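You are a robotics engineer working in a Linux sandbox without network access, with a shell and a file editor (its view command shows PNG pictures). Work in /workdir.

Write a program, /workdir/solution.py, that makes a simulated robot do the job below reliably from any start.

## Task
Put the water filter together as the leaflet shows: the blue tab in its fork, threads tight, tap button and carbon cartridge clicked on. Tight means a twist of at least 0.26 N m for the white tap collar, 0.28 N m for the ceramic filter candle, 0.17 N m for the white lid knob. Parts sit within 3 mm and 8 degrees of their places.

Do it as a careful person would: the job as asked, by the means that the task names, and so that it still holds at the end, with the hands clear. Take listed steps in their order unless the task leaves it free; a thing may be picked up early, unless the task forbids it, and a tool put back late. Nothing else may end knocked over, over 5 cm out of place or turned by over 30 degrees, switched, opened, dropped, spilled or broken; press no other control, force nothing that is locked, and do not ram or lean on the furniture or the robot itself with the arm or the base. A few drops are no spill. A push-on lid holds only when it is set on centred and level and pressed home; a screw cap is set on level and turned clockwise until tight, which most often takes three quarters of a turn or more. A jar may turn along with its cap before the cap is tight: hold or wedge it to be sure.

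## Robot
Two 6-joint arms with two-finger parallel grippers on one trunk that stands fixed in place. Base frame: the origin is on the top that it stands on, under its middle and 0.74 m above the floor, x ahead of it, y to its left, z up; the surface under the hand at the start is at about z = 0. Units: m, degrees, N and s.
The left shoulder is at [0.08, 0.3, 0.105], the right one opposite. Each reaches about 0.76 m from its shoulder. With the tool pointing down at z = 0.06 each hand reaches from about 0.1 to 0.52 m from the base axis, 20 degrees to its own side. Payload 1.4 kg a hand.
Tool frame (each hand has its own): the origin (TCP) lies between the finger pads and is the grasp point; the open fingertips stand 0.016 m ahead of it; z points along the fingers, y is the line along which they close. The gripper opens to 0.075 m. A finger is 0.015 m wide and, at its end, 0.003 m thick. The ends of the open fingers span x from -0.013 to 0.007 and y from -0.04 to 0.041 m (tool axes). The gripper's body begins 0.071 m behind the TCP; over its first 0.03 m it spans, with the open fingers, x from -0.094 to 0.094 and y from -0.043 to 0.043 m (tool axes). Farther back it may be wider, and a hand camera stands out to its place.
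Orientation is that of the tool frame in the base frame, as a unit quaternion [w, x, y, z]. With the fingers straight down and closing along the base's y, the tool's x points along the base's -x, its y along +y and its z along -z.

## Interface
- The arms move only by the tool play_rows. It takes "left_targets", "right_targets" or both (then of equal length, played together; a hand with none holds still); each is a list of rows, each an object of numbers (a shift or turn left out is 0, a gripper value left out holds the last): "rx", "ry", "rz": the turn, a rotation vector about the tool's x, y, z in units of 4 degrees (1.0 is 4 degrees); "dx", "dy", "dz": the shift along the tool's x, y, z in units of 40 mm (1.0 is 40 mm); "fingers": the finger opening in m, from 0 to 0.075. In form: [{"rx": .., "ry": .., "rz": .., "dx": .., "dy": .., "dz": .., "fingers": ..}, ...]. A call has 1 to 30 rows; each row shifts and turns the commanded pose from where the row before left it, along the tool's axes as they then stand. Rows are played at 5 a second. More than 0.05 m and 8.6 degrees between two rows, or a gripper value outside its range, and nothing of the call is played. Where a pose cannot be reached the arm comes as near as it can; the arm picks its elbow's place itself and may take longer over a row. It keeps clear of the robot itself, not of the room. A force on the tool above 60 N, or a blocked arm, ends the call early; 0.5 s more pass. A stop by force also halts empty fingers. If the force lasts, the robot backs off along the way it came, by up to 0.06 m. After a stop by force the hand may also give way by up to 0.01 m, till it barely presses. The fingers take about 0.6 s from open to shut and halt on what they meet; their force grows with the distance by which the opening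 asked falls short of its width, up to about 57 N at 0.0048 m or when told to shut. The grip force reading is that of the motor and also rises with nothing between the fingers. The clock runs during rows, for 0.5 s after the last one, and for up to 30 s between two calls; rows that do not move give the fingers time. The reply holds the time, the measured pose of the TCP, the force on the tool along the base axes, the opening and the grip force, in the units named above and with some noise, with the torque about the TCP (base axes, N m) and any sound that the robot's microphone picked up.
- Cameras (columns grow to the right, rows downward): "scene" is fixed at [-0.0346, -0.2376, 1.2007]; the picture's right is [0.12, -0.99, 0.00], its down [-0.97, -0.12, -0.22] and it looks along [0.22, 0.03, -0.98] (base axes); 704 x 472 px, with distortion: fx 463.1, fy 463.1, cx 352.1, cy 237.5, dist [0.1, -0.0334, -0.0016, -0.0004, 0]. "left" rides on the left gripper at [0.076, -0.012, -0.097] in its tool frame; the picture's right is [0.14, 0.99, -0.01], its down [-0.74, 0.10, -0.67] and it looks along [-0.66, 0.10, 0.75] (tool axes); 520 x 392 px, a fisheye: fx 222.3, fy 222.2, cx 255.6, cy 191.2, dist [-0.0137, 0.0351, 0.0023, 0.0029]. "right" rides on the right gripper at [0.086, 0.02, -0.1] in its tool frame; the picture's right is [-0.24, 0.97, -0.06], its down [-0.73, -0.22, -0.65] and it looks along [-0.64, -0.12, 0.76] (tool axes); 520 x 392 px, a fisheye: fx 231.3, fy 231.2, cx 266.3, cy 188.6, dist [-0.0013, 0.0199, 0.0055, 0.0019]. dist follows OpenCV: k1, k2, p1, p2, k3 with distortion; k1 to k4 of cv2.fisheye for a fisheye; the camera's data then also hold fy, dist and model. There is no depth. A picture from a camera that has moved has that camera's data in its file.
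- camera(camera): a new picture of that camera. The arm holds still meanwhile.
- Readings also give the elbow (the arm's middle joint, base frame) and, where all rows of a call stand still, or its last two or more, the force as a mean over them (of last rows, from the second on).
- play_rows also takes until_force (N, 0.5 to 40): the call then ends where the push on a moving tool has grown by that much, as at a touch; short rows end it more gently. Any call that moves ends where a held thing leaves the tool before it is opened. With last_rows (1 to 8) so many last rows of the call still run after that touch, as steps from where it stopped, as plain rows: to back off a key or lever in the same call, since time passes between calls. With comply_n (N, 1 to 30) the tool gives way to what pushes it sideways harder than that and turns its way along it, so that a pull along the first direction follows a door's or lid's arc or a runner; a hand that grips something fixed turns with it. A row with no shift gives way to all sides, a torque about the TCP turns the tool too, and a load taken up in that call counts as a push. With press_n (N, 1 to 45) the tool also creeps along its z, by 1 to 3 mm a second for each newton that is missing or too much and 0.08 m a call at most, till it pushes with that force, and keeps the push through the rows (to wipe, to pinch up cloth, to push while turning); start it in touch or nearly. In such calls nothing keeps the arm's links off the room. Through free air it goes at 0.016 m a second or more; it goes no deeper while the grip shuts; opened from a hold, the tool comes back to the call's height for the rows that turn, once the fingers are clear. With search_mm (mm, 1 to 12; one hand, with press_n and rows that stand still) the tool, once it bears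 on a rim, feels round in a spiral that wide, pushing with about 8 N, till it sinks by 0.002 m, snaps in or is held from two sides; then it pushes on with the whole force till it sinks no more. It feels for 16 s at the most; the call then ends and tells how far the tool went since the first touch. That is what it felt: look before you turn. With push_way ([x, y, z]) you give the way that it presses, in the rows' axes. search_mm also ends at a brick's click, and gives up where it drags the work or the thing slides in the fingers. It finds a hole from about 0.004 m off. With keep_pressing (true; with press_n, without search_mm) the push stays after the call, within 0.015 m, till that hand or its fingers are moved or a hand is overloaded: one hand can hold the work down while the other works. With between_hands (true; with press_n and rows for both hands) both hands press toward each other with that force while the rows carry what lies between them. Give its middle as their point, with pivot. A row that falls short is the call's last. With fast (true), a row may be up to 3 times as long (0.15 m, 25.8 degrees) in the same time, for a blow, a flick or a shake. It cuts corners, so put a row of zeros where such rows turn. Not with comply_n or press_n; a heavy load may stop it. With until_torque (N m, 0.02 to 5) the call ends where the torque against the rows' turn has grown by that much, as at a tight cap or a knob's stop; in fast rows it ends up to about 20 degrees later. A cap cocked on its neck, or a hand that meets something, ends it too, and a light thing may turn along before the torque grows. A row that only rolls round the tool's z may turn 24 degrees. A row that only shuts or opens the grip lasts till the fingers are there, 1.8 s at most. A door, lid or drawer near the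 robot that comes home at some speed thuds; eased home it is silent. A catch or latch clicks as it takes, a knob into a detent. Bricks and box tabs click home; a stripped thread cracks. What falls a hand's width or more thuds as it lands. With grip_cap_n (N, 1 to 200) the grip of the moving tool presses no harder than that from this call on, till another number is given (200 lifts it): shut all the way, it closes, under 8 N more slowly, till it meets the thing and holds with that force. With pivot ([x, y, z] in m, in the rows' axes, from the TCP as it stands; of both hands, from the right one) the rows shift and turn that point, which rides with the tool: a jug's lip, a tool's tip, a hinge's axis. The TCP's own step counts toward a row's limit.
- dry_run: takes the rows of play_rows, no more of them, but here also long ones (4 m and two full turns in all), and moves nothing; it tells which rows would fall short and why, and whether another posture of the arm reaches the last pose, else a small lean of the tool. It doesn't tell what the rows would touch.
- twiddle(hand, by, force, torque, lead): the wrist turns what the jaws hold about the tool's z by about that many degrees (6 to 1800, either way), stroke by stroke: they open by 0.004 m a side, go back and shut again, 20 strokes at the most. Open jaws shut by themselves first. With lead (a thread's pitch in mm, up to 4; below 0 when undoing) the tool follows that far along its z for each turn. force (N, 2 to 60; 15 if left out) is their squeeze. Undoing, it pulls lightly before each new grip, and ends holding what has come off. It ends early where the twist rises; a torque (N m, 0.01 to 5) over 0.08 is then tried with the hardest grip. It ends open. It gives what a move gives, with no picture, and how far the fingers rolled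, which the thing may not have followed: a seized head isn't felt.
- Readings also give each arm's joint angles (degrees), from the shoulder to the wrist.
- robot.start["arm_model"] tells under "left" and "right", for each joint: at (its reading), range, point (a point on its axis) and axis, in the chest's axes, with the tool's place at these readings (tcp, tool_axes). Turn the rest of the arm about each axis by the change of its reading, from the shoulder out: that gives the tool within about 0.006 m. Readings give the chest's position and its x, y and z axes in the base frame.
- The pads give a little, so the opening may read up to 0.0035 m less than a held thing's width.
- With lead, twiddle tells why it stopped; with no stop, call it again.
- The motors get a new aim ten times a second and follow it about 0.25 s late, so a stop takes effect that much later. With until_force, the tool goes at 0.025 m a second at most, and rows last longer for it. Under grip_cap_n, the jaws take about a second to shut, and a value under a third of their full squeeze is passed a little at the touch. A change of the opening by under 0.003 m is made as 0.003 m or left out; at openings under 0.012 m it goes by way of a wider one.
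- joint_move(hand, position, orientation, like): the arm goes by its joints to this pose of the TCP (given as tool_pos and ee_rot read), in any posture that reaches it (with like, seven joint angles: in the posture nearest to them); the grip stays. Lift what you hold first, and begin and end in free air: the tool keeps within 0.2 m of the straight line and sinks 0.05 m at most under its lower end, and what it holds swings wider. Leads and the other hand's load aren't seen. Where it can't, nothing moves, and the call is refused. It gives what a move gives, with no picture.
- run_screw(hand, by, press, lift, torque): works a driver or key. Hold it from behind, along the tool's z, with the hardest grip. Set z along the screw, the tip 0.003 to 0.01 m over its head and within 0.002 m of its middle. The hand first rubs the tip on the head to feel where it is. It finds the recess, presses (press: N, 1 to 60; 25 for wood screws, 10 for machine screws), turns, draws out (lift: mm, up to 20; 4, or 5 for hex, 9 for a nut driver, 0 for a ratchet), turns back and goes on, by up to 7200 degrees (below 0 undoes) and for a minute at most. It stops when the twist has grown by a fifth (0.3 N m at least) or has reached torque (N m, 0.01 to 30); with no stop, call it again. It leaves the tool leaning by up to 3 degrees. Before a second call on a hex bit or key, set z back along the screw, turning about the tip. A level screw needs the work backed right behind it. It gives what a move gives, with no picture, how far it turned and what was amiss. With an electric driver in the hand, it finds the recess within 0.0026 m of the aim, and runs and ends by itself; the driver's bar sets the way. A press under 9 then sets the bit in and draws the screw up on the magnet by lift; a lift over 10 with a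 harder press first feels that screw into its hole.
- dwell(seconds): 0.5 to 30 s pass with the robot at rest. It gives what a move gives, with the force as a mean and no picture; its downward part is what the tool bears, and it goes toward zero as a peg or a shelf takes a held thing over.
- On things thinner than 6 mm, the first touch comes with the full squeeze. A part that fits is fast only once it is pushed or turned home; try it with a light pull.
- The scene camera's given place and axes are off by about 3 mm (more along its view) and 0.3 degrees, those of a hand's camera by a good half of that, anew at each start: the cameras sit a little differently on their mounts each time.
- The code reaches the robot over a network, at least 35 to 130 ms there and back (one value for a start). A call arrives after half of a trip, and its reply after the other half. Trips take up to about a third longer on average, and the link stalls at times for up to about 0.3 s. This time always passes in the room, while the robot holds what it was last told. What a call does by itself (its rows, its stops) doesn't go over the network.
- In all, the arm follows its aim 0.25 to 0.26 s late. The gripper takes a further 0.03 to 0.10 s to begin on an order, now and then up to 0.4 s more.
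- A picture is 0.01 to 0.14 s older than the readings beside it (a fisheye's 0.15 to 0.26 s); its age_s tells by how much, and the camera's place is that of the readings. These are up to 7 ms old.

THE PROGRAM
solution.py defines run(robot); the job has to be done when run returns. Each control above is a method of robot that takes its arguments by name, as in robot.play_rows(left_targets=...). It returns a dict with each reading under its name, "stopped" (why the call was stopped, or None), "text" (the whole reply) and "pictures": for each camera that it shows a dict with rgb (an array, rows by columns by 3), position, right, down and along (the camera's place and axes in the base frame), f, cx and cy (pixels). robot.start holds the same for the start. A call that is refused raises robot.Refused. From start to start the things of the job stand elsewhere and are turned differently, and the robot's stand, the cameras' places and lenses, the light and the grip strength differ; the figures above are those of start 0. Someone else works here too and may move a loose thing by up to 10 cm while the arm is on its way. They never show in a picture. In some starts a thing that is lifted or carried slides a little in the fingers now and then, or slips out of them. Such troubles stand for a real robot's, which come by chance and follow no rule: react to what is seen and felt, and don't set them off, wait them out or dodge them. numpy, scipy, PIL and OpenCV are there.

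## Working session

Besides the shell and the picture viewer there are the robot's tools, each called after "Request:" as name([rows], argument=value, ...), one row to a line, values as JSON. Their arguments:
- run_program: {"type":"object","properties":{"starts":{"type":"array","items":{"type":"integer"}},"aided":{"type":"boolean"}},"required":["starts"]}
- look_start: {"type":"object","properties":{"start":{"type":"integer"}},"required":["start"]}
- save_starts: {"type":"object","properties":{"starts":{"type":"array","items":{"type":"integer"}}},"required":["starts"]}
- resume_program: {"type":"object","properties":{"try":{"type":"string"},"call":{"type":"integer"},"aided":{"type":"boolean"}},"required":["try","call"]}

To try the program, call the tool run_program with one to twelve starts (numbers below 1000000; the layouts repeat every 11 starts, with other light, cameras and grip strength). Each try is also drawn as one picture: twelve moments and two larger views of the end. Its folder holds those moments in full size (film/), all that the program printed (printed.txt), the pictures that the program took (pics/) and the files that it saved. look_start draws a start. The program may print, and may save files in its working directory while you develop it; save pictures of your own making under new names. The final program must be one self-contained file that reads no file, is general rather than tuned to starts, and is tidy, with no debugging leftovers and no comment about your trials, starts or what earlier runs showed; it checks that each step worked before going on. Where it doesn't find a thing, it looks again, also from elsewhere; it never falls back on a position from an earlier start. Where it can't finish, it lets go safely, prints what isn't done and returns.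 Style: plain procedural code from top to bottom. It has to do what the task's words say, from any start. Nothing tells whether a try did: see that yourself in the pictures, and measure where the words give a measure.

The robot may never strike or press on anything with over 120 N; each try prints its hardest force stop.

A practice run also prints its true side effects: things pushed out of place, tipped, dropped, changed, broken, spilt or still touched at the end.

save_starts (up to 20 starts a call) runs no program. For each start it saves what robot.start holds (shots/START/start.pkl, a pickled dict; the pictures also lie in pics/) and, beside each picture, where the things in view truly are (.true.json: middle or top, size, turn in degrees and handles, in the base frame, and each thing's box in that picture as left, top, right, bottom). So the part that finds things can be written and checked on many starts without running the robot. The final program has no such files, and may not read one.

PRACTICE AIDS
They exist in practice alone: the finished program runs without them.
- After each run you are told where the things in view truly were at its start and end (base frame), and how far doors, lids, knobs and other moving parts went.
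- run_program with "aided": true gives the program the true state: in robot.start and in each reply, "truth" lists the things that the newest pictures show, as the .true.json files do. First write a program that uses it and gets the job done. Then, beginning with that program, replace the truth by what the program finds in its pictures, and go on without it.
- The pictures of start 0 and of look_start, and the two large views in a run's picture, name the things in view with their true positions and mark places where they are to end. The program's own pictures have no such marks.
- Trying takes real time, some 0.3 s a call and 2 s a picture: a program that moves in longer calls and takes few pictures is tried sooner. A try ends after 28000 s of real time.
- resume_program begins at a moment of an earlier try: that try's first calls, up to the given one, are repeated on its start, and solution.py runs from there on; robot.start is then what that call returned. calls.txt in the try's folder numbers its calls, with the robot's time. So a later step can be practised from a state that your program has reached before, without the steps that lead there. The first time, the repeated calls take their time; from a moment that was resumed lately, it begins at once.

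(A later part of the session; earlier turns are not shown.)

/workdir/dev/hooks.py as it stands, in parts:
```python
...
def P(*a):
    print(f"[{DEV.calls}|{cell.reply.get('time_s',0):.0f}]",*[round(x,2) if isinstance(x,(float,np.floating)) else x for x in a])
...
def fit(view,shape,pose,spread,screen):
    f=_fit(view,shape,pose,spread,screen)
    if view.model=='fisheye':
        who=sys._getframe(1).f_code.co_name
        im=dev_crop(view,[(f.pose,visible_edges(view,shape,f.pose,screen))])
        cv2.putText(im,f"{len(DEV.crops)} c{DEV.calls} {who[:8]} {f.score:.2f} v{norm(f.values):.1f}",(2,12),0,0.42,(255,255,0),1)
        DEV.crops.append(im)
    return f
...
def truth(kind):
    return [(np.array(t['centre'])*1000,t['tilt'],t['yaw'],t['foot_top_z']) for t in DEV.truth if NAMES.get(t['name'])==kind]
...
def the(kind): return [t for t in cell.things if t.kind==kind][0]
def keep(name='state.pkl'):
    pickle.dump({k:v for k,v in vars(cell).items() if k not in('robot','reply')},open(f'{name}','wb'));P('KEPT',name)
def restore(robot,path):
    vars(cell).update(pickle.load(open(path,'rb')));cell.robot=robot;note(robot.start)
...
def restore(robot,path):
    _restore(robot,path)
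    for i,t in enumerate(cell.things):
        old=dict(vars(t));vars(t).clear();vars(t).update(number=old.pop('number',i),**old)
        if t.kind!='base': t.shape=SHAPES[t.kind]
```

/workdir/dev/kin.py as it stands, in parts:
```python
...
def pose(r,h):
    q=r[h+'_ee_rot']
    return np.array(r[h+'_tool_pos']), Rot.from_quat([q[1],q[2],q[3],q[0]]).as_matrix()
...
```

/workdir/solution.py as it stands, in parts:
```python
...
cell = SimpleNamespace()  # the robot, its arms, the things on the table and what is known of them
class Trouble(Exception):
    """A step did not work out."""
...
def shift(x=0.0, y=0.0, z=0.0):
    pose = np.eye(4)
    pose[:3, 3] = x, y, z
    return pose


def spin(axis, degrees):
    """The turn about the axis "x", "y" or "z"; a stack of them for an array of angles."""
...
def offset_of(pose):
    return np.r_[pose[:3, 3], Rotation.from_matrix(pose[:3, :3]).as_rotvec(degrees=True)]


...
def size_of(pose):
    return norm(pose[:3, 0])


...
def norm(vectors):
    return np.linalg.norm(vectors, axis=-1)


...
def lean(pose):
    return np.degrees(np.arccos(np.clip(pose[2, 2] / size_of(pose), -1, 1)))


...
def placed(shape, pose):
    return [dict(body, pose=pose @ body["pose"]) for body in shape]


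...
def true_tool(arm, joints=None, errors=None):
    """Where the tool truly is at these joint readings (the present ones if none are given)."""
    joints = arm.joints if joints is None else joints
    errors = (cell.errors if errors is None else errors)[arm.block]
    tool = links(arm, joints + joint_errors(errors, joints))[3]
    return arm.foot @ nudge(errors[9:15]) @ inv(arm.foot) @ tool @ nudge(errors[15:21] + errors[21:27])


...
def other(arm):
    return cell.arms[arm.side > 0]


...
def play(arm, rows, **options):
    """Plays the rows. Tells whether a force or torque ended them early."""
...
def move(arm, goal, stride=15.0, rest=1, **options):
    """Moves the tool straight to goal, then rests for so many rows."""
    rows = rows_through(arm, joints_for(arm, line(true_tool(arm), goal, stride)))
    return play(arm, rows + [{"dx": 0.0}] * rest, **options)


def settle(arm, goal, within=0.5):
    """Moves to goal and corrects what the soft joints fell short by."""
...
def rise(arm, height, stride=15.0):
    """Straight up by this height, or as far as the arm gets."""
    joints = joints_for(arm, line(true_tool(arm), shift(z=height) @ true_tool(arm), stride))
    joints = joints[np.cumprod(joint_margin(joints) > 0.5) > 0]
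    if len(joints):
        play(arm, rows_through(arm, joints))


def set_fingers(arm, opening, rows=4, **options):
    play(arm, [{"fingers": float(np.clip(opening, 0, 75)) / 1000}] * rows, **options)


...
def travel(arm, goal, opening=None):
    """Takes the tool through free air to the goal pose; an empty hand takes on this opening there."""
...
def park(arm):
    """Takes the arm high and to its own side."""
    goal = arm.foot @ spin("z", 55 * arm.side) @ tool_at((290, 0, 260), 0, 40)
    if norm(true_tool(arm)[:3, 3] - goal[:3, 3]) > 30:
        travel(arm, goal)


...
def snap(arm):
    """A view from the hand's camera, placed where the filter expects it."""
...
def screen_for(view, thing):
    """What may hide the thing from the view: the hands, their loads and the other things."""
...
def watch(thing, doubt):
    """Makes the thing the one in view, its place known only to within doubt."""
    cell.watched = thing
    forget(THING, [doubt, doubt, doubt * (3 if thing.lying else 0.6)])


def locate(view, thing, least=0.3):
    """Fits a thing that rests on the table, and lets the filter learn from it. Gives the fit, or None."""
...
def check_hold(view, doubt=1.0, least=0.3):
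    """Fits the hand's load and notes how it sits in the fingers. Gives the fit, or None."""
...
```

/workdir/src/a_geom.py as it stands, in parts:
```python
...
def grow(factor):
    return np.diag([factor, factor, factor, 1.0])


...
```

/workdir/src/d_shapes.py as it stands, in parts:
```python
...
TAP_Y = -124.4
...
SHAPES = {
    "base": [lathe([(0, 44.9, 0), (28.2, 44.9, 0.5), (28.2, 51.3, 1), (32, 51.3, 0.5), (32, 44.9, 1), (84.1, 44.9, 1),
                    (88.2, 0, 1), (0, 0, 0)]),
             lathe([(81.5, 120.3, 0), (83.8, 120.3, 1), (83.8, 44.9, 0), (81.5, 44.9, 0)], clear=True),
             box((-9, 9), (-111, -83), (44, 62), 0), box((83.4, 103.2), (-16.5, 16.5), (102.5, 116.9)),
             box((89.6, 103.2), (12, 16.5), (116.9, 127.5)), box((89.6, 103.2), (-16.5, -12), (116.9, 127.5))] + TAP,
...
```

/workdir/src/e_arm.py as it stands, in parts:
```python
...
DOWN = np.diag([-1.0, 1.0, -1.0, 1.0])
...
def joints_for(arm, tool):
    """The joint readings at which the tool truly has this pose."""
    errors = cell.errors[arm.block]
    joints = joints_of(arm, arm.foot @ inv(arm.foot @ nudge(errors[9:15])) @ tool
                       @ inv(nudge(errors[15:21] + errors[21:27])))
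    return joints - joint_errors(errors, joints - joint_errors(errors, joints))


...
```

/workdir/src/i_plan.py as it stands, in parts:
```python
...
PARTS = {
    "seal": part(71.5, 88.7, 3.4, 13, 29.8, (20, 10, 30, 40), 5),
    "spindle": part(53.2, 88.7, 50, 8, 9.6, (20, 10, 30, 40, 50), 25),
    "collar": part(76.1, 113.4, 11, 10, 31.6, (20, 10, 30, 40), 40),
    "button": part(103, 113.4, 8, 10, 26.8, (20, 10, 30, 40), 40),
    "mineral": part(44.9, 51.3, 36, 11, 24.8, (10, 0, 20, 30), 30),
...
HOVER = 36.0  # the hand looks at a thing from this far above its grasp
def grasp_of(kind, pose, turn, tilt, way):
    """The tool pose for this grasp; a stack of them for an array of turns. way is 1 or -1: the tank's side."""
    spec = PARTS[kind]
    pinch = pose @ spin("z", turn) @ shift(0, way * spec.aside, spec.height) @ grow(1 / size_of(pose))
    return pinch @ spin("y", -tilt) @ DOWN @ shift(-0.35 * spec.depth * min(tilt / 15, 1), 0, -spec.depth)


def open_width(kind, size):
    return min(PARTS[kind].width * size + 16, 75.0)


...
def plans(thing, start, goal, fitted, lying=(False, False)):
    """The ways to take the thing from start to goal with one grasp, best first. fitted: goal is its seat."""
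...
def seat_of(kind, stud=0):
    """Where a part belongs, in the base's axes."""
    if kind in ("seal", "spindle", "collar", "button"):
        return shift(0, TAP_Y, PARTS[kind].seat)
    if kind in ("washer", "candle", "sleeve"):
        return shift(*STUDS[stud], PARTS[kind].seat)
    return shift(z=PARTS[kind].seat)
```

View /tmp/lfall.jpg

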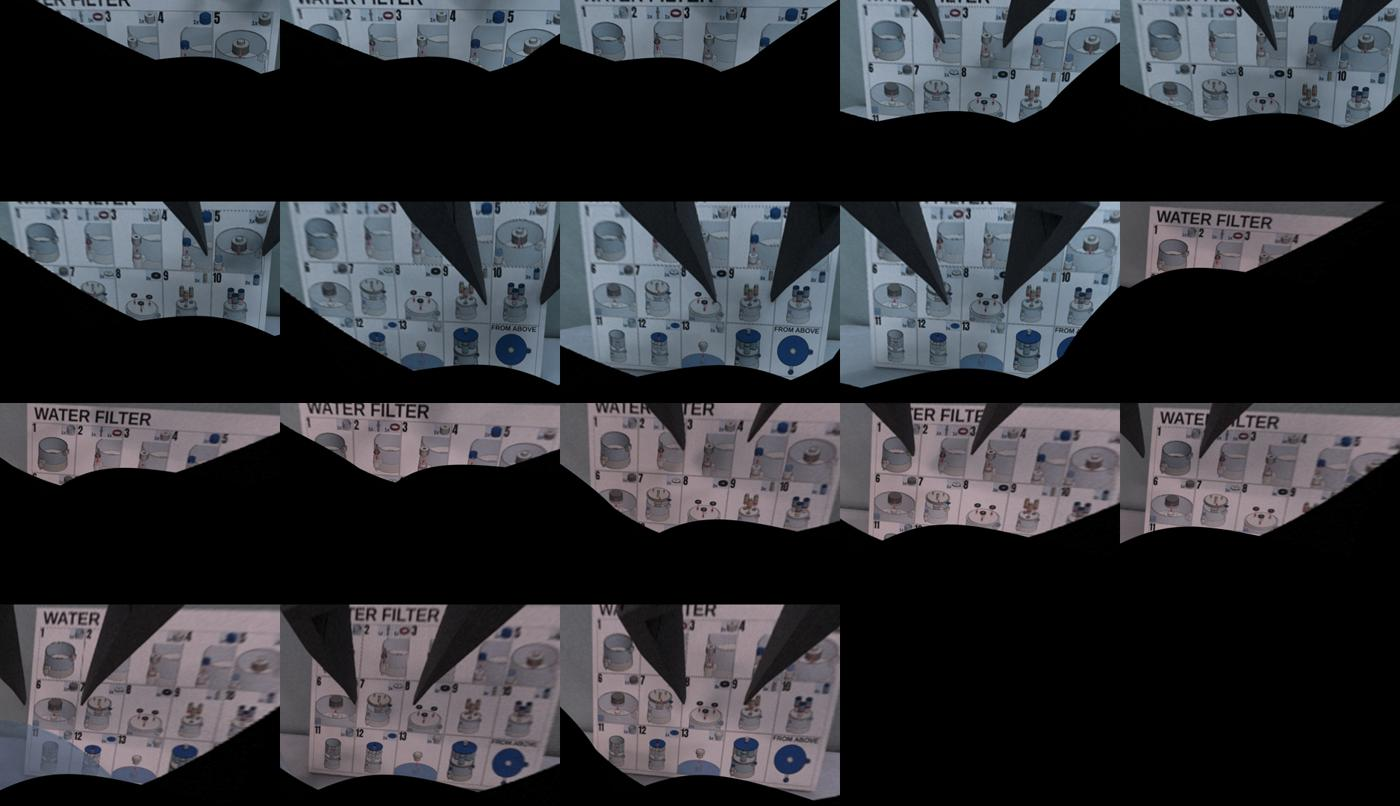

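View /tmp/m1.png

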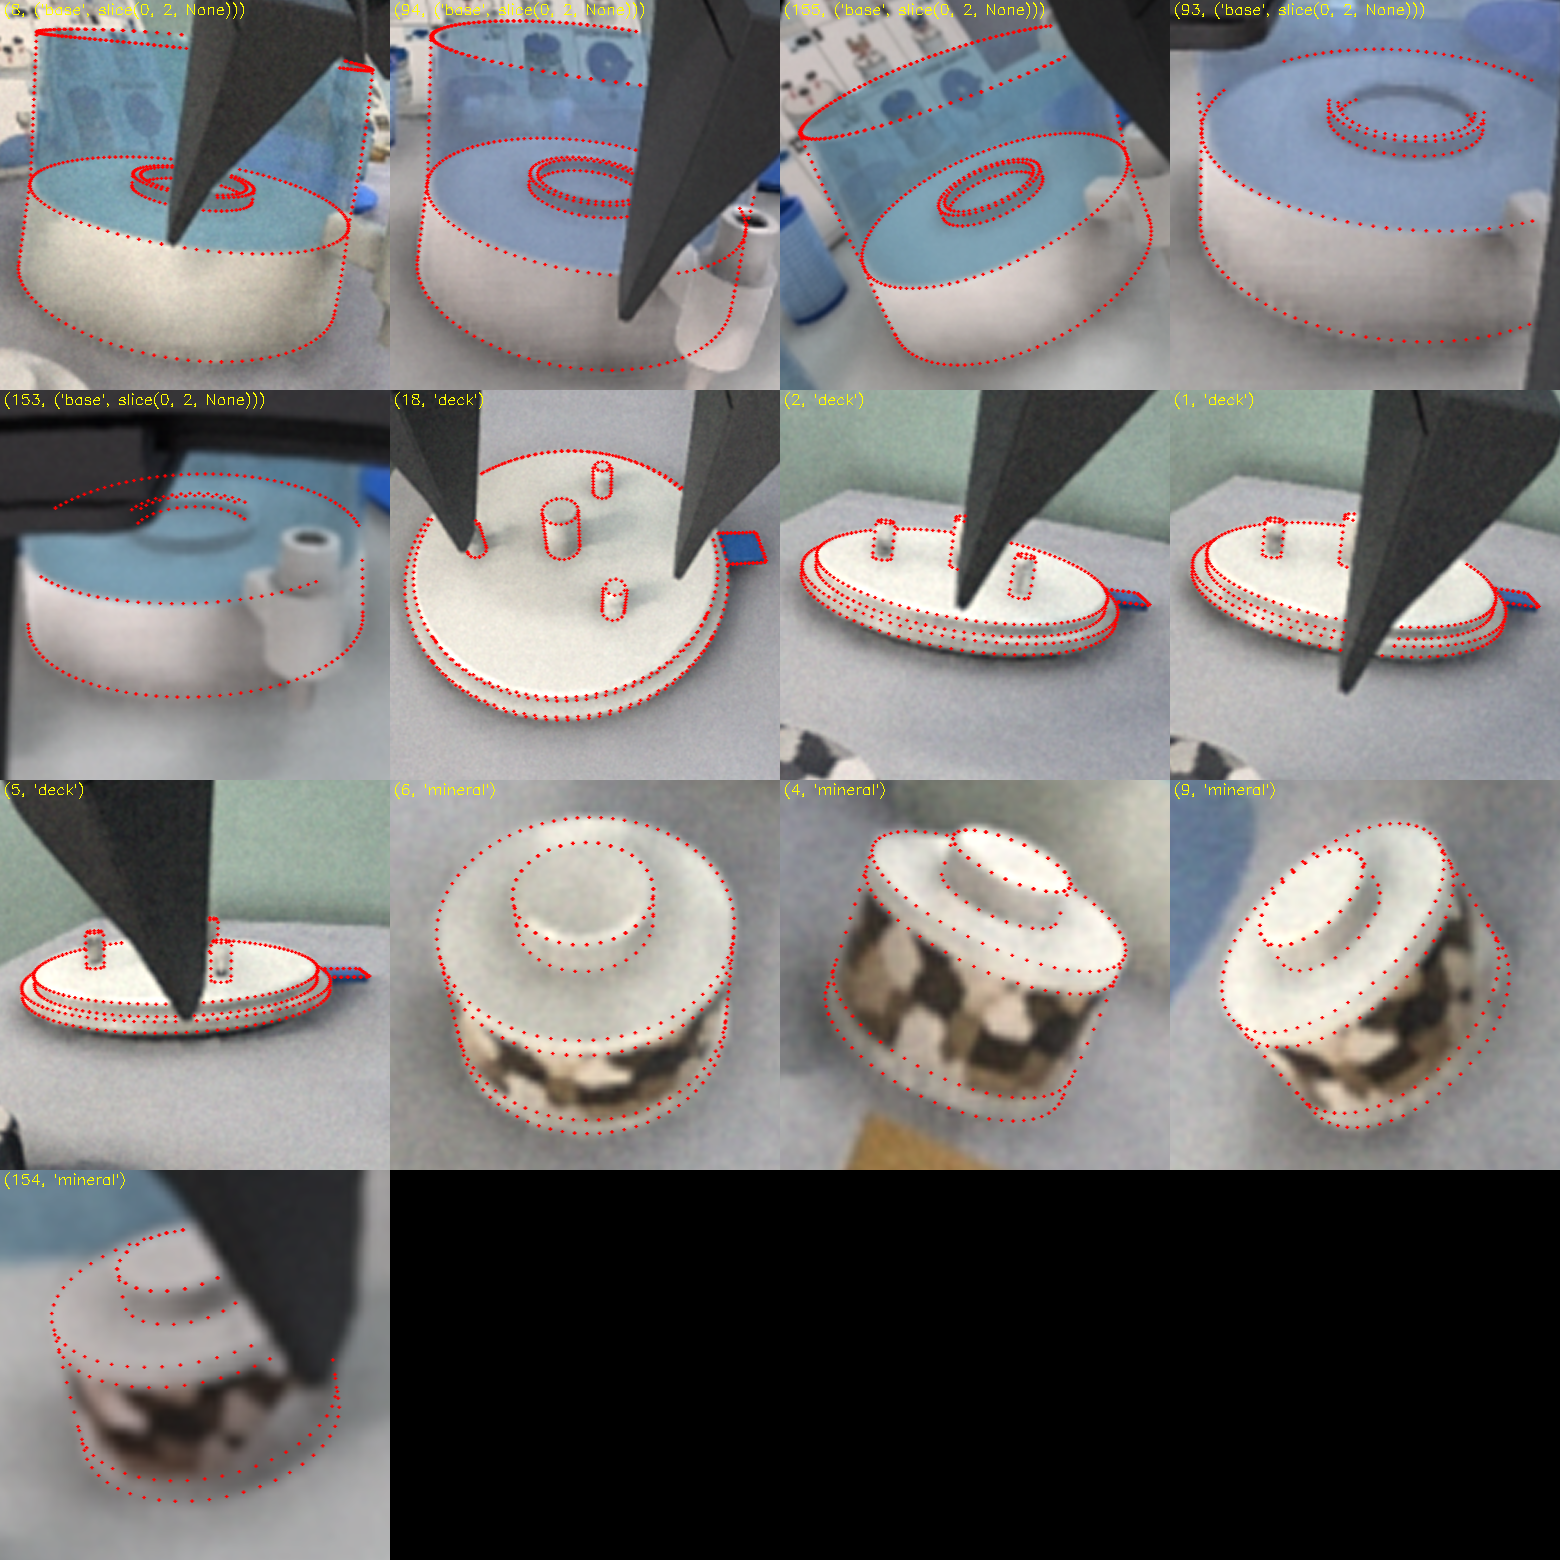

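```bash
cd /workdir; cat > src/j_hands.py <<'EOF'


# ---------------------------------------------------------------- picking up and putting in

def touch(arm, goal, force=5.0):
    """Moves slowly down to goal or till the hand meets something. Gives how far above goal it ends."""
    for _ in range(4):
        if not move(arm, goal, stride=4.5, rest=0, until_force=force) or arm.force[2] > 0.3 * force:
            break
    return true_tool(arm)[2, 3] - goal[2, 3]


def press(arm, force, rows=5, **options):
    """Pushes straight down with this force. Gives how far the hand sank."""
    before = true_tool(arm)
    play(arm, [{"dx": 0.0}] * rows, press_n=force, push_way=(-before[2, :3]).tolist(), **options)
    return before[2, 3] - true_tool(arm)[2, 3]


def grip(arm, thing):
    """Shuts the fingers on the thing; on a soft one only a little beyond its width."""
    spec = PARTS[thing.kind]
    if spec.squeeze:
        set_fingers(arm, 0, 5, grip_cap_n=spec.squeeze)
    else:
        set_fingers(arm, spec.width * size_of(thing.pose) - 1.0, 3, grip_cap_n=200)


def pick(thing, plan):
    arm = plan.arm

    def grasp():
        return grasp_of(thing.kind, thing.pose, plan.pick, plan.tilt, plan.way)

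    park(other(arm))
    travel(arm, shift(z=HOVER) @ grasp(), open_width(thing.kind, size_of(thing.pose)))
    watch(thing, 8)
    for _ in range(3):
        if not locate(snap(arm), thing):
            raise Trouble(f"the {thing.kind} is not where it was seen")
        off = norm(true_tool(arm)[:2, 3] - grasp()[:2, 3])
        settle(arm, shift(z=HOVER * 0.7) @ grasp(), 1.0)
        if off < 6:
            break
    touch(arm, grasp())
    settle(arm, grasp(), 0.7)
    thing.hold = inv(true_tool(arm)) @ thing.pose @ spin("z", plan.pick * (thing.kind != "deck"))
    grip(arm, thing)
    arm.load = thing
    rise(arm, HOVER)
EOF
sed -i 's/"seal": part(71.5, 88.7, 3.4, 13, 29.8, (20, 10, 30, 40), 5)/"seal": part(71.5, 88.7, 3.4, 13, 29.8, (20, 10, 30, 40), 0)/' src/i_plan.py
cat > exp/common.py <<'EOF'
def show(k):
    P('  truth',k,[(c.round(1),t,z) for c,t,y,z in truth(k)],'base',[(c,t,y) for c,t,y,z in truth('base')])
def ff(arm): return cell.reply[arm.name+'_finger_force']
def align(arm,host,seat,turn,height,within=0.8,n=4):
    thing=arm.load
    goal=lambda: host.pose@seat@spin('z',turn)@inv(thing.hold)
    travel(arm,shift(z=height)@goal());watch(host,5)
    for k in range(n):
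        v=snap(arm);f=locate(v,host);h0=thing.hold.copy();g=check_hold(v)
        part=true_tool(arm)@thing.hold;want=shift(z=height)@host.pose@seat
        e=part[:3,3]-want[:3,3]
        P('align',f and f.score,g and g.score,'hold change',offset_of(inv(h0)@thing.hold),'err',e,'lean',lean(part),'part',part[:3,3],'open',arm.opening);show(thing.kind)
        if norm(e[:2])<within and lean(part)<2: break
        move(arm,shift(z=height)@goal())
    return goal()
def seated(arm,thing,host,seat):
    v=snap(arm);locate(v,host);f=fit(v,thing.shape,host.pose@seat,[.7,.7,4,3,3,0.01],screen_for(v,thing));P('seat',thing.kind,f.score,offset_of(inv(host.pose@seat)@f.pose));show(thing.kind)
    return f
def merge(thing,host,seat):
    cell.things[:]=[t for t in cell.things if t is not thing];host.shape=host.shape+placed(thing.shape,seat)
def best(thing,host,seat):
    pl=plans(thing,thing.pose,host.pose@seat,True,(thing.lying,False));P(thing.kind,[(p.arm.name,p.tilt,int(p.pick),int(p.put),int(p.stroke),round(float(p.merit),1)) for p in pl[:3]]);return pl[0]
EOF
cat > dev/mk.sh <<'EOF'
#!/bin/bash
cd /workdir && cat src/*.py dev/hooks.py exp/common.py "$1" > solution.py && python3 -m py_compile solution.py && echo built
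EOF
cat > exp/e3.py <<'EOF'
def experiment(robot):
    restore(robot,'/workdir/runs/009_start6/state.pkl');base=the('base')
    kind='seal'
    thing=the(kind);seat=seat_of(kind);spec=PARTS[kind];plan=best(thing,base,seat);arm=plan.arm
    pick(thing,plan);P('picked',arm.opening,ff(arm),'width',spec.width*size_of(thing.pose))
    goal=align(arm,base,seat,plan.put,spec.rim-spec.seat+6,0.6)
    keep('above.pkl')
    h=(spec.rim-spec.seat)*size_of(base.pose)
    for z in (h+1,h-2,h-6,2):
        move(arm,shift(z=z)@goal,stride=3);v=snap(arm);h0=thing.hold.copy();g=check_hold(v);thing.hold,h1=h0,thing.hold
        P('at',z,true_tool(arm)[:3,3]-goal[:3,3],arm.force,g and g.score,offset_of(inv(h0)@h1));show(kind)
    set_fingers(arm,arm.opening+12);arm.load=None;rise(arm,35)
    seated(arm,thing,base,seat);merge(thing,base,seat);keep(f'{kind}.pkl')
EOF
dev/mk.sh exp/e3.py
```

```text
built
```

Request:
resume_program(try="009_start6", call=30, aided=true)

```text
start 6: the program ran to its end; ended at 127 s after 26 calls; force stops 0; side effects: none; picture: runs/011_start6/film.png
truly, at the start (base frame, m): filter base middle [0.341, -0.016, 0.061], turned -78.0 degrees; red tap seal middle [0.172, -0.004, 0.001], turned -61.0 degrees; tap spindle middle [0.271, 0.136, 0.028], turned -157.0 degrees; mineral stone cartridge middle [0.338, 0.214, 0.018], turned -98.0 degrees; candle deck middle [0.508, 0.499, 0.021], turned -87.0 degrees; black rubber washer middle [0.202, 0.152, 0.001], turned -155.0 degrees; blue mesh sleeve middle [0.308, 0.333, 0.032], turned -130.0 degrees; black rubber washer middle [0.263, -0.179, 0.001], turned 176.0 degrees; blue mesh sleeve middle [0.369, -0.424, 0.032], turned 19.0 degrees; black rubber washer middle [0.207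, -0.149, 0.001], turned -65.0 degrees; blue mesh sleeve middle [0.205, -0.398, 0.032], turned 137.0 degrees; clear upper tank middle [0.486, 0.231, 0.055], turned 175.0 degrees; blue filter lid middle [0.454, -0.236, 0.022], turned -30.0 degrees; white tap collar middle [0.354, 0.283, 0.009], turned -110.0 degrees; blue tap button middle [0.152, 0.076, 0.008], turned -144.0 degrees; black carbon cartridge middle [0.146, 0.404, 0.013], turned -171.0 degrees
truly, at the end (base frame, m): filter base middle [0.341, -0.016, 0.061], turned -78.0 degrees; red tap seal middle [0.246, -0.029, 0.086], turned -111.0 degrees; tap spindle middle [0.271, 0.136, 0.028], turned -157.0 degrees; mineral stone cartridge middle [0.338, 0.214, 0.018], turned -98.0 degrees; candle deck middle [0.508, 0.499, 0.021], turned -87.0 degrees; black rubber washer middle [0.202, 0.152, 0.001], turned -155.0 degrees; blue mesh sleeve middle [0.308, 0.333, 0.032], turned -130.0 degrees; black rubber washer middle [0.263, -0.179, 0.001], turned 176.0 degrees; blue mesh sleeve middle [0.369, -0.424, 0.032], turned 19.0 degrees; black rubber washer middle [0.207, -0.149, 0.001], turned -65.0 degrees; blue mesh sleeve middle [0.205, -0.398, 0.032], turned 137.0 degrees; clear upper tank middle [0.486, 0.231, 0.055], turned 175.0 degrees; blue filter lid middle [0.454, -0.236, 0.022], turned -30.0 degrees; white tap collar middle [0.354, 0.283, 0.009], turned -110.0 degrees; blue tap button middle [0.152, 0.076, 0.008], turned -144.0 degrees; black carbon cartridge middle [0.146, 0.404, 0.013], turned -171.0 degrees
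[0|98] seal [('right', 20, 130, 100, 0, 27.3), ('right', 30, 130, 120, 0, 26.7), ('left', 20, -20, 80, 0, 26.2)]
[9|113] picked 28.2 0.5 width 28.74
[11|115] align 0.64 0.73 hold change [ 0.2 -0.6 -1.  -0.1 -0.3  0. ] err [ 0.7  1.3 -0.1] lean 0.34 part [246.9 -27.6  92.5] open 28.2
[11|115]   truth seal [(array([247., -28.,  95.]), 0, [0.092, 0.097])] base [(array([341., -16.,  61.]), 0, -78.0)]
[13|117] align 0.63 0.73 hold change [ 0.6 -0.2 -0.5  0.1 -0.2  0. ] err [ 0.8  0.2 -1.2] lean 0.44 part [247.2 -29.   91.4] open 28.2
[13|117]   truth seal [(array([247., -29.,  94.]), 0, [0.092, 0.097])] base [(array([341., -16.,  61.]), 0, -78.0)]
[15|118] align 0.62 0.71 hold change [ 0.2 -0.1 -0.1 -0.  -0.1  0. ] err [ 0.5 -0.1  0.3] lean 0.18 part [246.7 -29.1  93. ] open 28.2
[15|118]   truth seal [(array([246., -29.,  96.]), 1, [0.093, 0.099])] base [(array([341., -16.,  61.]), 0, -78.0)]
[15|118] KEPT above.pkl
[17|120] at 17.58 [ 0.3 -0.5 17. ] [-0.7  1.2  1.4] 0.73 [ 0.2 -0.1 -0.2  0.2 -0.   0. ]
[17|120]   truth seal [(array([246., -30.,  90.]), 1, [0.087, 0.093])] base [(array([341., -16.,  61.]), 0, -78.0)]
[19|121] at 14.58 [-0.1 -0.4 15.5] [-0.3  0.4  0. ] 0.69 [-0.2  0.  -0.   0.5 -1.3  0. ]
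[19|121]   truth seal [(array([246., -30.,  88.]), 1, [0.085, 0.091])] base [(array([341., -16.,  61.]), 0, -78.0)]
[21|122] at 10.58 [-0.5 -0.1 11.2] [0.9 0.5 1.4] 0.72 [ 0.6 -0.2  3.2  0.2 -2.4  0. ]
[21|122]   truth seal [(array([246., -30.,  88.]), 2, [0.084, 0.091])] base [(array([341., -16.,  61.]), 0, -78.0)]
[23|124] at 2 [0.2 0.2 2.1] [-0.6  0.5  1.1] 0.61 [ 3.  -0.6  6.3  0.1  5.2  0. ]
[23|124]   truth seal [(array([246., -29.,  86.]), 3, [0.083, 0.09])] base [(array([341., -16.,  61.]), 0, -78.0)]
[26|127] seat seal 0.88 [ 0.2 -0.2 14.6  4.   0.5 -0. ]
[26|127]   truth seal [(array([246., -29.,  86.]), 3, [0.083, 0.09])] base [(array([341., -16.,  61.]), 0, -78.0)]
[26|127] KEPT seal.pkl
real 31 cpu 3
```

View /workdir/runs/011_start6/fits00.jpg

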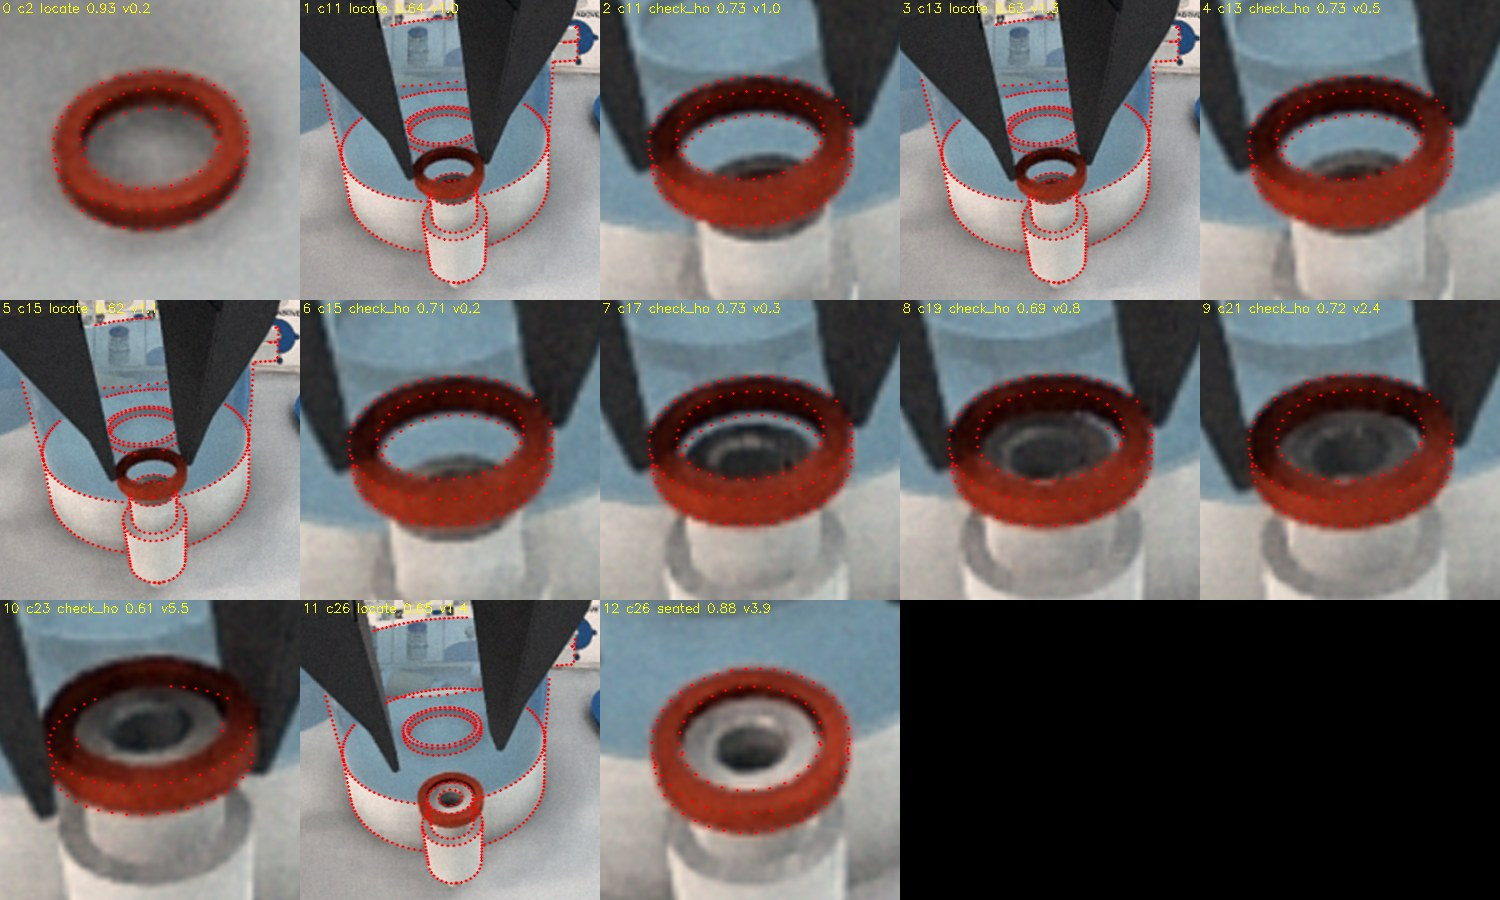

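```bash
cd /workdir; cat > exp/e4.py <<'EOF'
def experiment(robot):
    restore(robot,'/workdir/runs/011_start6/seal.pkl');base=the('base');arm=cell.arms[1]
    base.shape=SHAPES['base'];s=size_of(base.pose);seat=seat_of('seal')
    thing=SimpleNamespace(kind='seal',shape=SHAPES['seal'])
    def at(z,tilt=0): return base.pose@shift(0,TAP_Y,z)@grow(1/s)@spin('z',100)@spin('y',-tilt)@DOWN@shift(-0.5,0,-16.5)
    P(joints_for(arm,at(100)),joints_for(arm,at(76)))
    move(arm,at(102));set_fingers(arm,22.2*s);watch(base,3)
    for k in range(2):
        locate(snap(arm),base);P(true_tool(arm)[:3,3]-at(102)[:3,3],arm.opening);move(arm,at(102))
    for z in (94,91,88,85,82,79,76,74,72):
        move(arm,at(z),stride=4,rest=2);P(z,true_tool(arm)[:3,3]-at(z)[:3,3],arm.force,arm.opening)
        if z in(88,79,72): snap(arm);show('seal')
        if arm.force[2]>25: break
    rise(arm,35);set_fingers(arm,45)
    seated(arm,thing,base,seat);merge(thing,base,seat);keep('seal.pkl')
EOF
dev/mk.sh exp/e4.py
```

```text
built
```

Request:
resume_program(try="011_start6", call=56, aided=true)

```text
start 6: the program ran to its end; ended at 148 s after 21 calls; force stops 0; side effects: none; picture: runs/012_start6/film.png
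truly, at the start (base frame, m): filter base middle [0.341, -0.016, 0.061], turned -78.0 degrees; red tap seal middle [0.172, -0.004, 0.001], turned -61.0 degrees; tap spindle middle [0.271, 0.136, 0.028], turned -157.0 degrees; mineral stone cartridge middle [0.338, 0.214, 0.018], turned -98.0 degrees; candle deck middle [0.508, 0.499, 0.021], turned -87.0 degrees; black rubber washer middle [0.202, 0.152, 0.001], turned -155.0 degrees; blue mesh sleeve middle [0.308, 0.333, 0.032], turned -130.0 degrees; black rubber washer middle [0.263, -0.179, 0.001], turned 176.0 degrees; blue mesh sleeve middle [0.369, -0.424, 0.032], turned 19.0 degrees; black rubber washer middle [0.207, -0.149, 0.001], turned -65.0 degrees; blue mesh sleeve middle [0.205, -0.398, 0.032], turned 137.0 degrees; clear upper tank middle [0.486, 0.231, 0.055], turned 175.0 degrees; blue filter lid middle [0.454, -0.236, 0.022], turned -30.0 degrees; white tap collar middle [0.354, 0.283, 0.009], turned -110.0 degrees; blue tap button middle [0.152, 0.076, 0.008], turned -144.0 degrees; black carbon cartridge middle [0.146, 0.404, 0.013], turned -171.0 degrees
truly, at the end (base frame, m): filter base middle [0.341, -0.015, 0.061], turned -78.0 degrees; red tap seal middle [0.246, -0.029, 0.073], turned -109.0 degrees; tap spindle middle [0.271, 0.136, 0.028], turned -157.0 degrees; mineral stone cartridge middle [0.338, 0.214, 0.018], turned -98.0 degrees; candle deck middle [0.508, 0.499, 0.021], turned -87.0 degrees; black rubber washer middle [0.202, 0.152, 0.001], turned -155.0 degrees; blue mesh sleeve middle [0.308, 0.333, 0.032], turned -130.0 degrees; black rubber washer middle [0.263, -0.179, 0.001], turned 176.0 degrees; blue mesh sleeve middle [0.369, -0.424, 0.032], turned 19.0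 degrees; black rubber washer middle [0.207, -0.149, 0.001], turned -65.0 degrees; blue mesh sleeve middle [0.205, -0.398, 0.032], turned 137.0 degrees; clear upper tank middle [0.486, 0.231, 0.055], turned 175.0 degrees; blue filter lid middle [0.454, -0.236, 0.022], turned -30.0 degrees; white tap collar middle [0.354, 0.283, 0.009], turned -110.0 degrees; blue tap button middle [0.152, 0.076, 0.008], turned -144.0 degrees; black carbon cartridge middle [0.146, 0.404, 0.013], turned -171.0 degrees
[0|127] [51.4 20.3 82.3 75.9 87.5 29.9] [51.4 20.5 87.3 70.7 87.5 29.9]
[3|130] [0.6 1.2 1.2] 21.1
[5|132] [-0.1 -0.2 -0.5] 21.1
[7|134] 94 [ 0.  -0.2 -0.1] [0.6 1.3 0.8] 21.1
[8|136] 91 [-0.3  0.2  0.7] [0.7 0.6 0.3] 21.1
[9|137] 88 [0.1 0.3 0.5] [2.1 2.4 3.4] 21.1
[10|137]   truth seal [(array([246., -29.,  85.]), 0, [0.082, 0.087])] base [(array([341., -16.,  61.]), 0, -78.0)]
[11|138] 85 [0.1 0.3 0.2] [1.6 2.  3.5] 21.1
[12|139] 82 [ 0.5 -0.3  0.6] [-0.8 -1.8  2. ] 21.1
[13|140] 79 [-0.3  0.4  2.6] [ 0.7 -0.1  7.9] 21.1
[14|140]   truth seal [(array([246., -29.,  79.]), 0, [0.076, 0.082])] base [(array([341., -16.,  61.]), 0, -78.0)]
[15|142] 76 [-2.2 -1.6  1.9] [-0.6  1.6 14.9] 21.1
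[16|143] 74 [-2.3 -1.6  2.9] [-2.8 -1.6 17.9] 21.1
[17|145] 72 [-4.3 -2.8  2.2] [-3.3  0.2 22.9] 21.1
[18|145]   truth seal [(array([246., -29.,  73.]), 0, [0.071, 0.076])] base [(array([341., -16.,  61.]), 0, -78.0)]
[21|148] seat seal 0.89 [ 0.2 -0.2  0.4  0.4  0.  -0. ]
[21|148]   truth seal [(array([246., -29.,  73.]), 0, [0.071, 0.076])] base [(array([341., -15.,  61.]), 0, -78.0)]
[21|148] KEPT seal.pkl
real 46 cpu 2
```

```bash
cd /workdir; tail -3 runs/011_start6/calls.txt | cut -c1-200; head -3 runs/011_start6/calls.txt | cut -c1-200
```

```text
54 125.6 s play_rows
55 126.8 s play_rows
56 126.9 s camera
1 6.8 s play_rows
2 8.4 s play_rows
3 15.0 s play_rows
```

```bash
cd /workdir; cat >> exp/common.py <<'EOF'
def lower(arm,thing,goal,spec,extra=4):
    s=size_of(thing.hold);h=(spec.rim-spec.seat)*s
    left=touch(arm,shift(z=-extra)@goal)-extra;P('left',left,'of',h,arm.force,(true_tool(arm)[:3,3]-goal[:3,3]))
    if left>h-3:
        press(arm,4,search_mm=3);P('searched',(true_tool(arm)[:3,3]-goal[:3,3]),arm.force)
    return true_tool(arm)[2,3]-goal[2,3]
EOF
cat > exp/e5.py <<'EOF'
def experiment(robot):
    restore(robot,'/workdir/runs/012_start6/seal.pkl');base=the('base')
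    for kind in ('spindle','collar'):
        thing=the(kind);seat=seat_of(kind);spec=PARTS[kind];plan=best(thing,base,seat);arm=plan.arm
        pick(thing,plan);P('picked',arm.opening,ff(arm),'width',spec.width*size_of(thing.pose))
        goal=align(arm,base,seat,plan.put,spec.rim-spec.seat+6,0.7)
        lower(arm,thing,goal,spec)
        if kind=='collar': break
        set_fingers(arm,arm.opening+12);arm.load=None;rise(arm,35)
        seated(arm,thing,base,seat);merge(thing,base,seat);keep(f'{kind}.pkl')
    v=snap(arm);locate(v,base);check_hold(v);show(kind);P(offset_of(inv(base.pose@seat)@true_tool(arm)@thing.hold))
    cell.plan=plan;keep('collar_on.pkl')
EOF
dev/mk.sh exp/e5.py; tail -1 runs/012_start6/calls.txt
```

```text
built
77 148.0 s camera
```

Request:
resume_program(try="012_start6", call=77, aided=true)

```text
start 6: the program ran to its end; ended at 203 s after 36 calls; force stops 0; side effects: filter collar is still touched; picture: runs/013_start6/film.png
truly, at the start (base frame, m): filter base middle [0.341, -0.016, 0.061], turned -78.0 degrees; red tap seal middle [0.172, -0.004, 0.001], turned -61.0 degrees; tap spindle middle [0.271, 0.136, 0.028], turned -157.0 degrees; mineral stone cartridge middle [0.338, 0.214, 0.018], turned -98.0 degrees; candle deck middle [0.508, 0.499, 0.021], turned -87.0 degrees; black rubber washer middle [0.202, 0.152, 0.001], turned -155.0 degrees; blue mesh sleeve middle [0.308, 0.333, 0.032], turned -130.0 degrees; black rubber washer middle [0.263, -0.179, 0.001], turned 176.0 degrees; blue mesh sleeve middle [0.369, -0.424, 0.032], turned 19.0 degrees; black rubber washer middle [0.207, -0.149, 0.001], turned -65.0 degrees; blue mesh sleeve middle [0.205, -0.398, 0.032], turned 137.0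 degrees; clear upper tank middle [0.486, 0.231, 0.055], turned 175.0 degrees; blue filter lid middle [0.454, -0.236, 0.022], turned -30.0 degrees; white tap collar middle [0.354, 0.283, 0.009], turned -110.0 degrees; blue tap button middle [0.152, 0.076, 0.008], turned -144.0 degrees; black carbon cartridge middle [0.146, 0.404, 0.013], turned -171.0 degrees
truly, at the end (base frame, m): filter base middle [0.341, -0.015, 0.061], turned -78.0 degrees; red tap seal middle [0.246, -0.029, 0.073], turned -109.0 degrees; tap spindle middle [0.247, -0.029, 0.081], turned -178.0 degrees; mineral stone cartridge middle [0.338, 0.214, 0.018], turned -98.0 degrees; candle deck middle [0.508, 0.499, 0.021], turned -87.0 degrees; black rubber washer middle [0.202, 0.152, 0.001], turned -155.0 degrees; blue mesh sleeve middle [0.308, 0.333, 0.032], turned -130.0 degrees; black rubber washer middle [0.263, -0.179, 0.001], turned 176.0 degrees; blue mesh sleeve middle [0.369, -0.424, 0.032], turned 19.0 degrees; black rubber washer middle [0.207, -0.149, 0.001], turned -65.0 degrees; blue mesh sleeve middle [0.205, -0.398, 0.032], turned 137.0 degrees; clear upper tank middle [0.486, 0.231, 0.055], turned 175.0 degrees; blue filter lid middle [0.454, -0.236, 0.022], turned -30.0 degrees; white tap collar middle [0.248, -0.03, 0.102], turned -179.0 degrees; blue tap button middle [0.152, 0.076, 0.008], turned -144.0 degrees; black carbon cartridge middle [0.146, 0.404, 0.013], turned -171.0 degrees
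n the row's line, as far along as the tool got | stopped in row 2 (left hand): the force on the tool changed by as much as was asked; the commanded pose now lies on the row's line, as far along as the tool got
[17|175] left 0.77 of 34.23 [-0.9  1.3 -1.2] [-1.1  0.3  0.8]
[20|178] seat spindle 0.57 [-0.1  0.2  0.5  0.2 -0.2 -0. ]
[20|178]   truth spindle [(array([247., -29.,  81.]), 0, [0.052, 0.111])] base [(array([341., -15.,  61.]), 0, -78.0)]
[20|178] KEPT spindle.pkl
[20|178] collar [('left', 40, -180, 80, 70, 19.6), ('left', 30, 80, 90, 80, 17.7), ('left', 20, 160, 80, 120, 17.2)]
[29|193] picked 29.5 36.9 width 30.51
[31|197] align 0.55 0.62 hold change [ 0.6 -0.2 -0.8 -0.3 -0.1 -0. ] err [ 0.1 -0.7 -0.6] lean 0.42 part [247.  -27.3 116.2] open 29.5
[31|197]   truth collar [(array([249., -30., 127.]), 0, [0.117, 0.137])] base [(array([341., -15.,  61.]), 0, -78.0)]
[32|197]   >> stopped in row 8 (left hand): the force on the tool changed by as much as was asked; the commanded pose now lies on the row's line, as far along as the tool got | stopped in row 8 (left hand): the force on the tool changed by as much as was asked; the commanded pose now lies on the row's line, as far along as the tool got
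[33|200]   >> stopped in row 2 (left hand): the force on the tool changed by as much as was asked; the commanded pose now lies on the row's line, as far along as the tool got | stopped in row 2 (left hand): the force on the tool changed by as much as was asked; the commanded pose now lies on the row's line, as far along as the tool got
[34|201]   >> stopped in row 2 (left hand): the force on the tool changed by as much as was asked; the commanded pose now lies on the row's line, as far along as the tool got | stopped in row 2 (left hand): the force on the tool changed by as much as was asked; the commanded pose now lies on the row's line, as far along as the tool got
[35|202]   >> stopped in row 2 (left hand): the force on the tool changed by as much as was asked; the commanded pose now lies on the row's line, as far along as the tool got | stopped in row 2 (left hand): the force on the tool changed by as much as was asked; the commanded pose now lies on the row's line, as far along as the tool got
[35|203] left 18.15 of 35.99 [-1.   3.   0.2] [-0.2  0.  18.2]
[36|203]   truth collar [(array([248., -30., 102.]), 0, [0.092, 0.112])] base [(array([341., -15.,  61.]), 0, -78.0)]
[36|203] [ 0.3  0.3 18.8  0.7 -0.2 80.1]
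[36|203] KEPT collar_on.pkl
real 70 cpu 4
```

```bash
cd /workdir; head -24 runs/013_start6/printed.txt | cut -c1-200; tail -8 runs/013_start6/calls.txt
```

```text
[0|148] spindle [('left', 20, 120, 20, 0, 26.1), ('right', 20, -140, 130, 0, 26.0), ('left', 30, 120, 20, 0, 24.8)]
[9|165] picked 8.4 33.5 width 9.26
[11|167] align 0.62 0.59 hold change [ 0.5  0.3 -1.3  0.  -0.4 -0. ] err [-0.8 -1.7 -0.9] lean 0.59 part [245.9 -29.5  92.5] open 8.4
[11|167]   truth spindle [(array([246., -32., 121.]), 0, [0.091, 0.15])] base [(array([341., -15.,  61.]), 0, -78.0)]
[13|169] align 0.61 0.57 hold change [ 0.1  0.1 -0.4  0.2  0.4  0. ] err [ 0.1 -0.6 -1.2] lean 0.2 part [246.9 -28.3  92.3] open 8.4
[13|169]   truth spindle [(array([248., -30., 121.]), 0, [0.092, 0.151])] base [(array([341., -15.,  61.]), 0, -78.0)]
[14|169]   >> stopped in row 10 (left hand): the force on the tool changed by as much as was asked; the commanded pose now lies on the row's line, as far along as the tool got | stopped in row 10 (lef
[15|172]   >> stopped in row 2 (left hand): the force on the tool changed by as much as was asked; the commanded pose now lies on the row's line, as far along as the tool got | stopped in row 2 (left 
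[16|173]   >> stopped in row 2 (left hand): the force on the tool changed by as much as was asked; the commanded pose now lies on the row's line, as far along as the tool got | stopped in row 2 (left 
[17|174]   >> stopped in row 2 (left hand): the force on the tool changed by as much as was asked; the commanded pose now lies on the row's line, as far along as the tool got | stopped in row 2 (left 
[17|175] left 0.77 of 34.23 [-0.9  1.3 -1.2] [-1.1  0.3  0.8]
[20|178] seat spindle 0.57 [-0.1  0.2  0.5  0.2 -0.2 -0. ]
[20|178]   truth spindle [(array([247., -29.,  81.]), 0, [0.052, 0.111])] base [(array([341., -15.,  61.]), 0, -78.0)]
[20|178] KEPT spindle.pkl
[20|178] collar [('left', 40, -180, 80, 70, 19.6), ('left', 30, 80, 90, 80, 17.7), ('left', 20, 160, 80, 120, 17.2)]
[29|193] picked 29.5 36.9 width 30.51
[31|197] align 0.55 0.62 hold change [ 0.6 -0.2 -0.8 -0.3 -0.1 -0. ] err [ 0.1 -0.7 -0.6] lean 0.42 part [247.  -27.3 116.2] open 29.5
[31|197]   truth collar [(array([249., -30., 127.]), 0, [0.117, 0.137])] base [(array([341., -15.,  61.]), 0, -78.0)]
[32|197]   >> stopped in row 8 (left hand): the force on the tool changed by as much as was asked; the commanded pose now lies on the row's line, as far along as the tool got | stopped in row 8 (left 
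[33|200]   >> stopped in row 2 (left hand): the force on the tool changed by as much as was asked; the commanded pose now lies on the row's line, as far along as the tool got | stopped in row 2 (left 
[34|201]   >> stopped in row 2 (left hand): the force on the tool changed by as much as was asked; the commanded pose now lies on the row's line, as far along as the tool got | stopped in row 2 (left 
[35|202]   >> stopped in row 2 (left hand): the force on the tool changed by as much as was asked; the commanded pose now lies on the row's line, as far along as the tool got | stopped in row 2 (left 
[35|203] left 18.15 of 35.99 [-1.   3.   0.2] [-0.2  0.  18.2]
[36|203]   truth collar [(array([248., -30., 102.]), 0, [0.092, 0.112])] base [(array([341., -15.,  61.]), 0, -78.0)]
106 193.0 s play_rows
107 197.0 s play_rows
108 197.1 s camera
109 199.7 s play_rows
110 200.7 s play_rows
111 201.8 s play_rows
112 202.9 s play_rows
113 203.0 s camera
```

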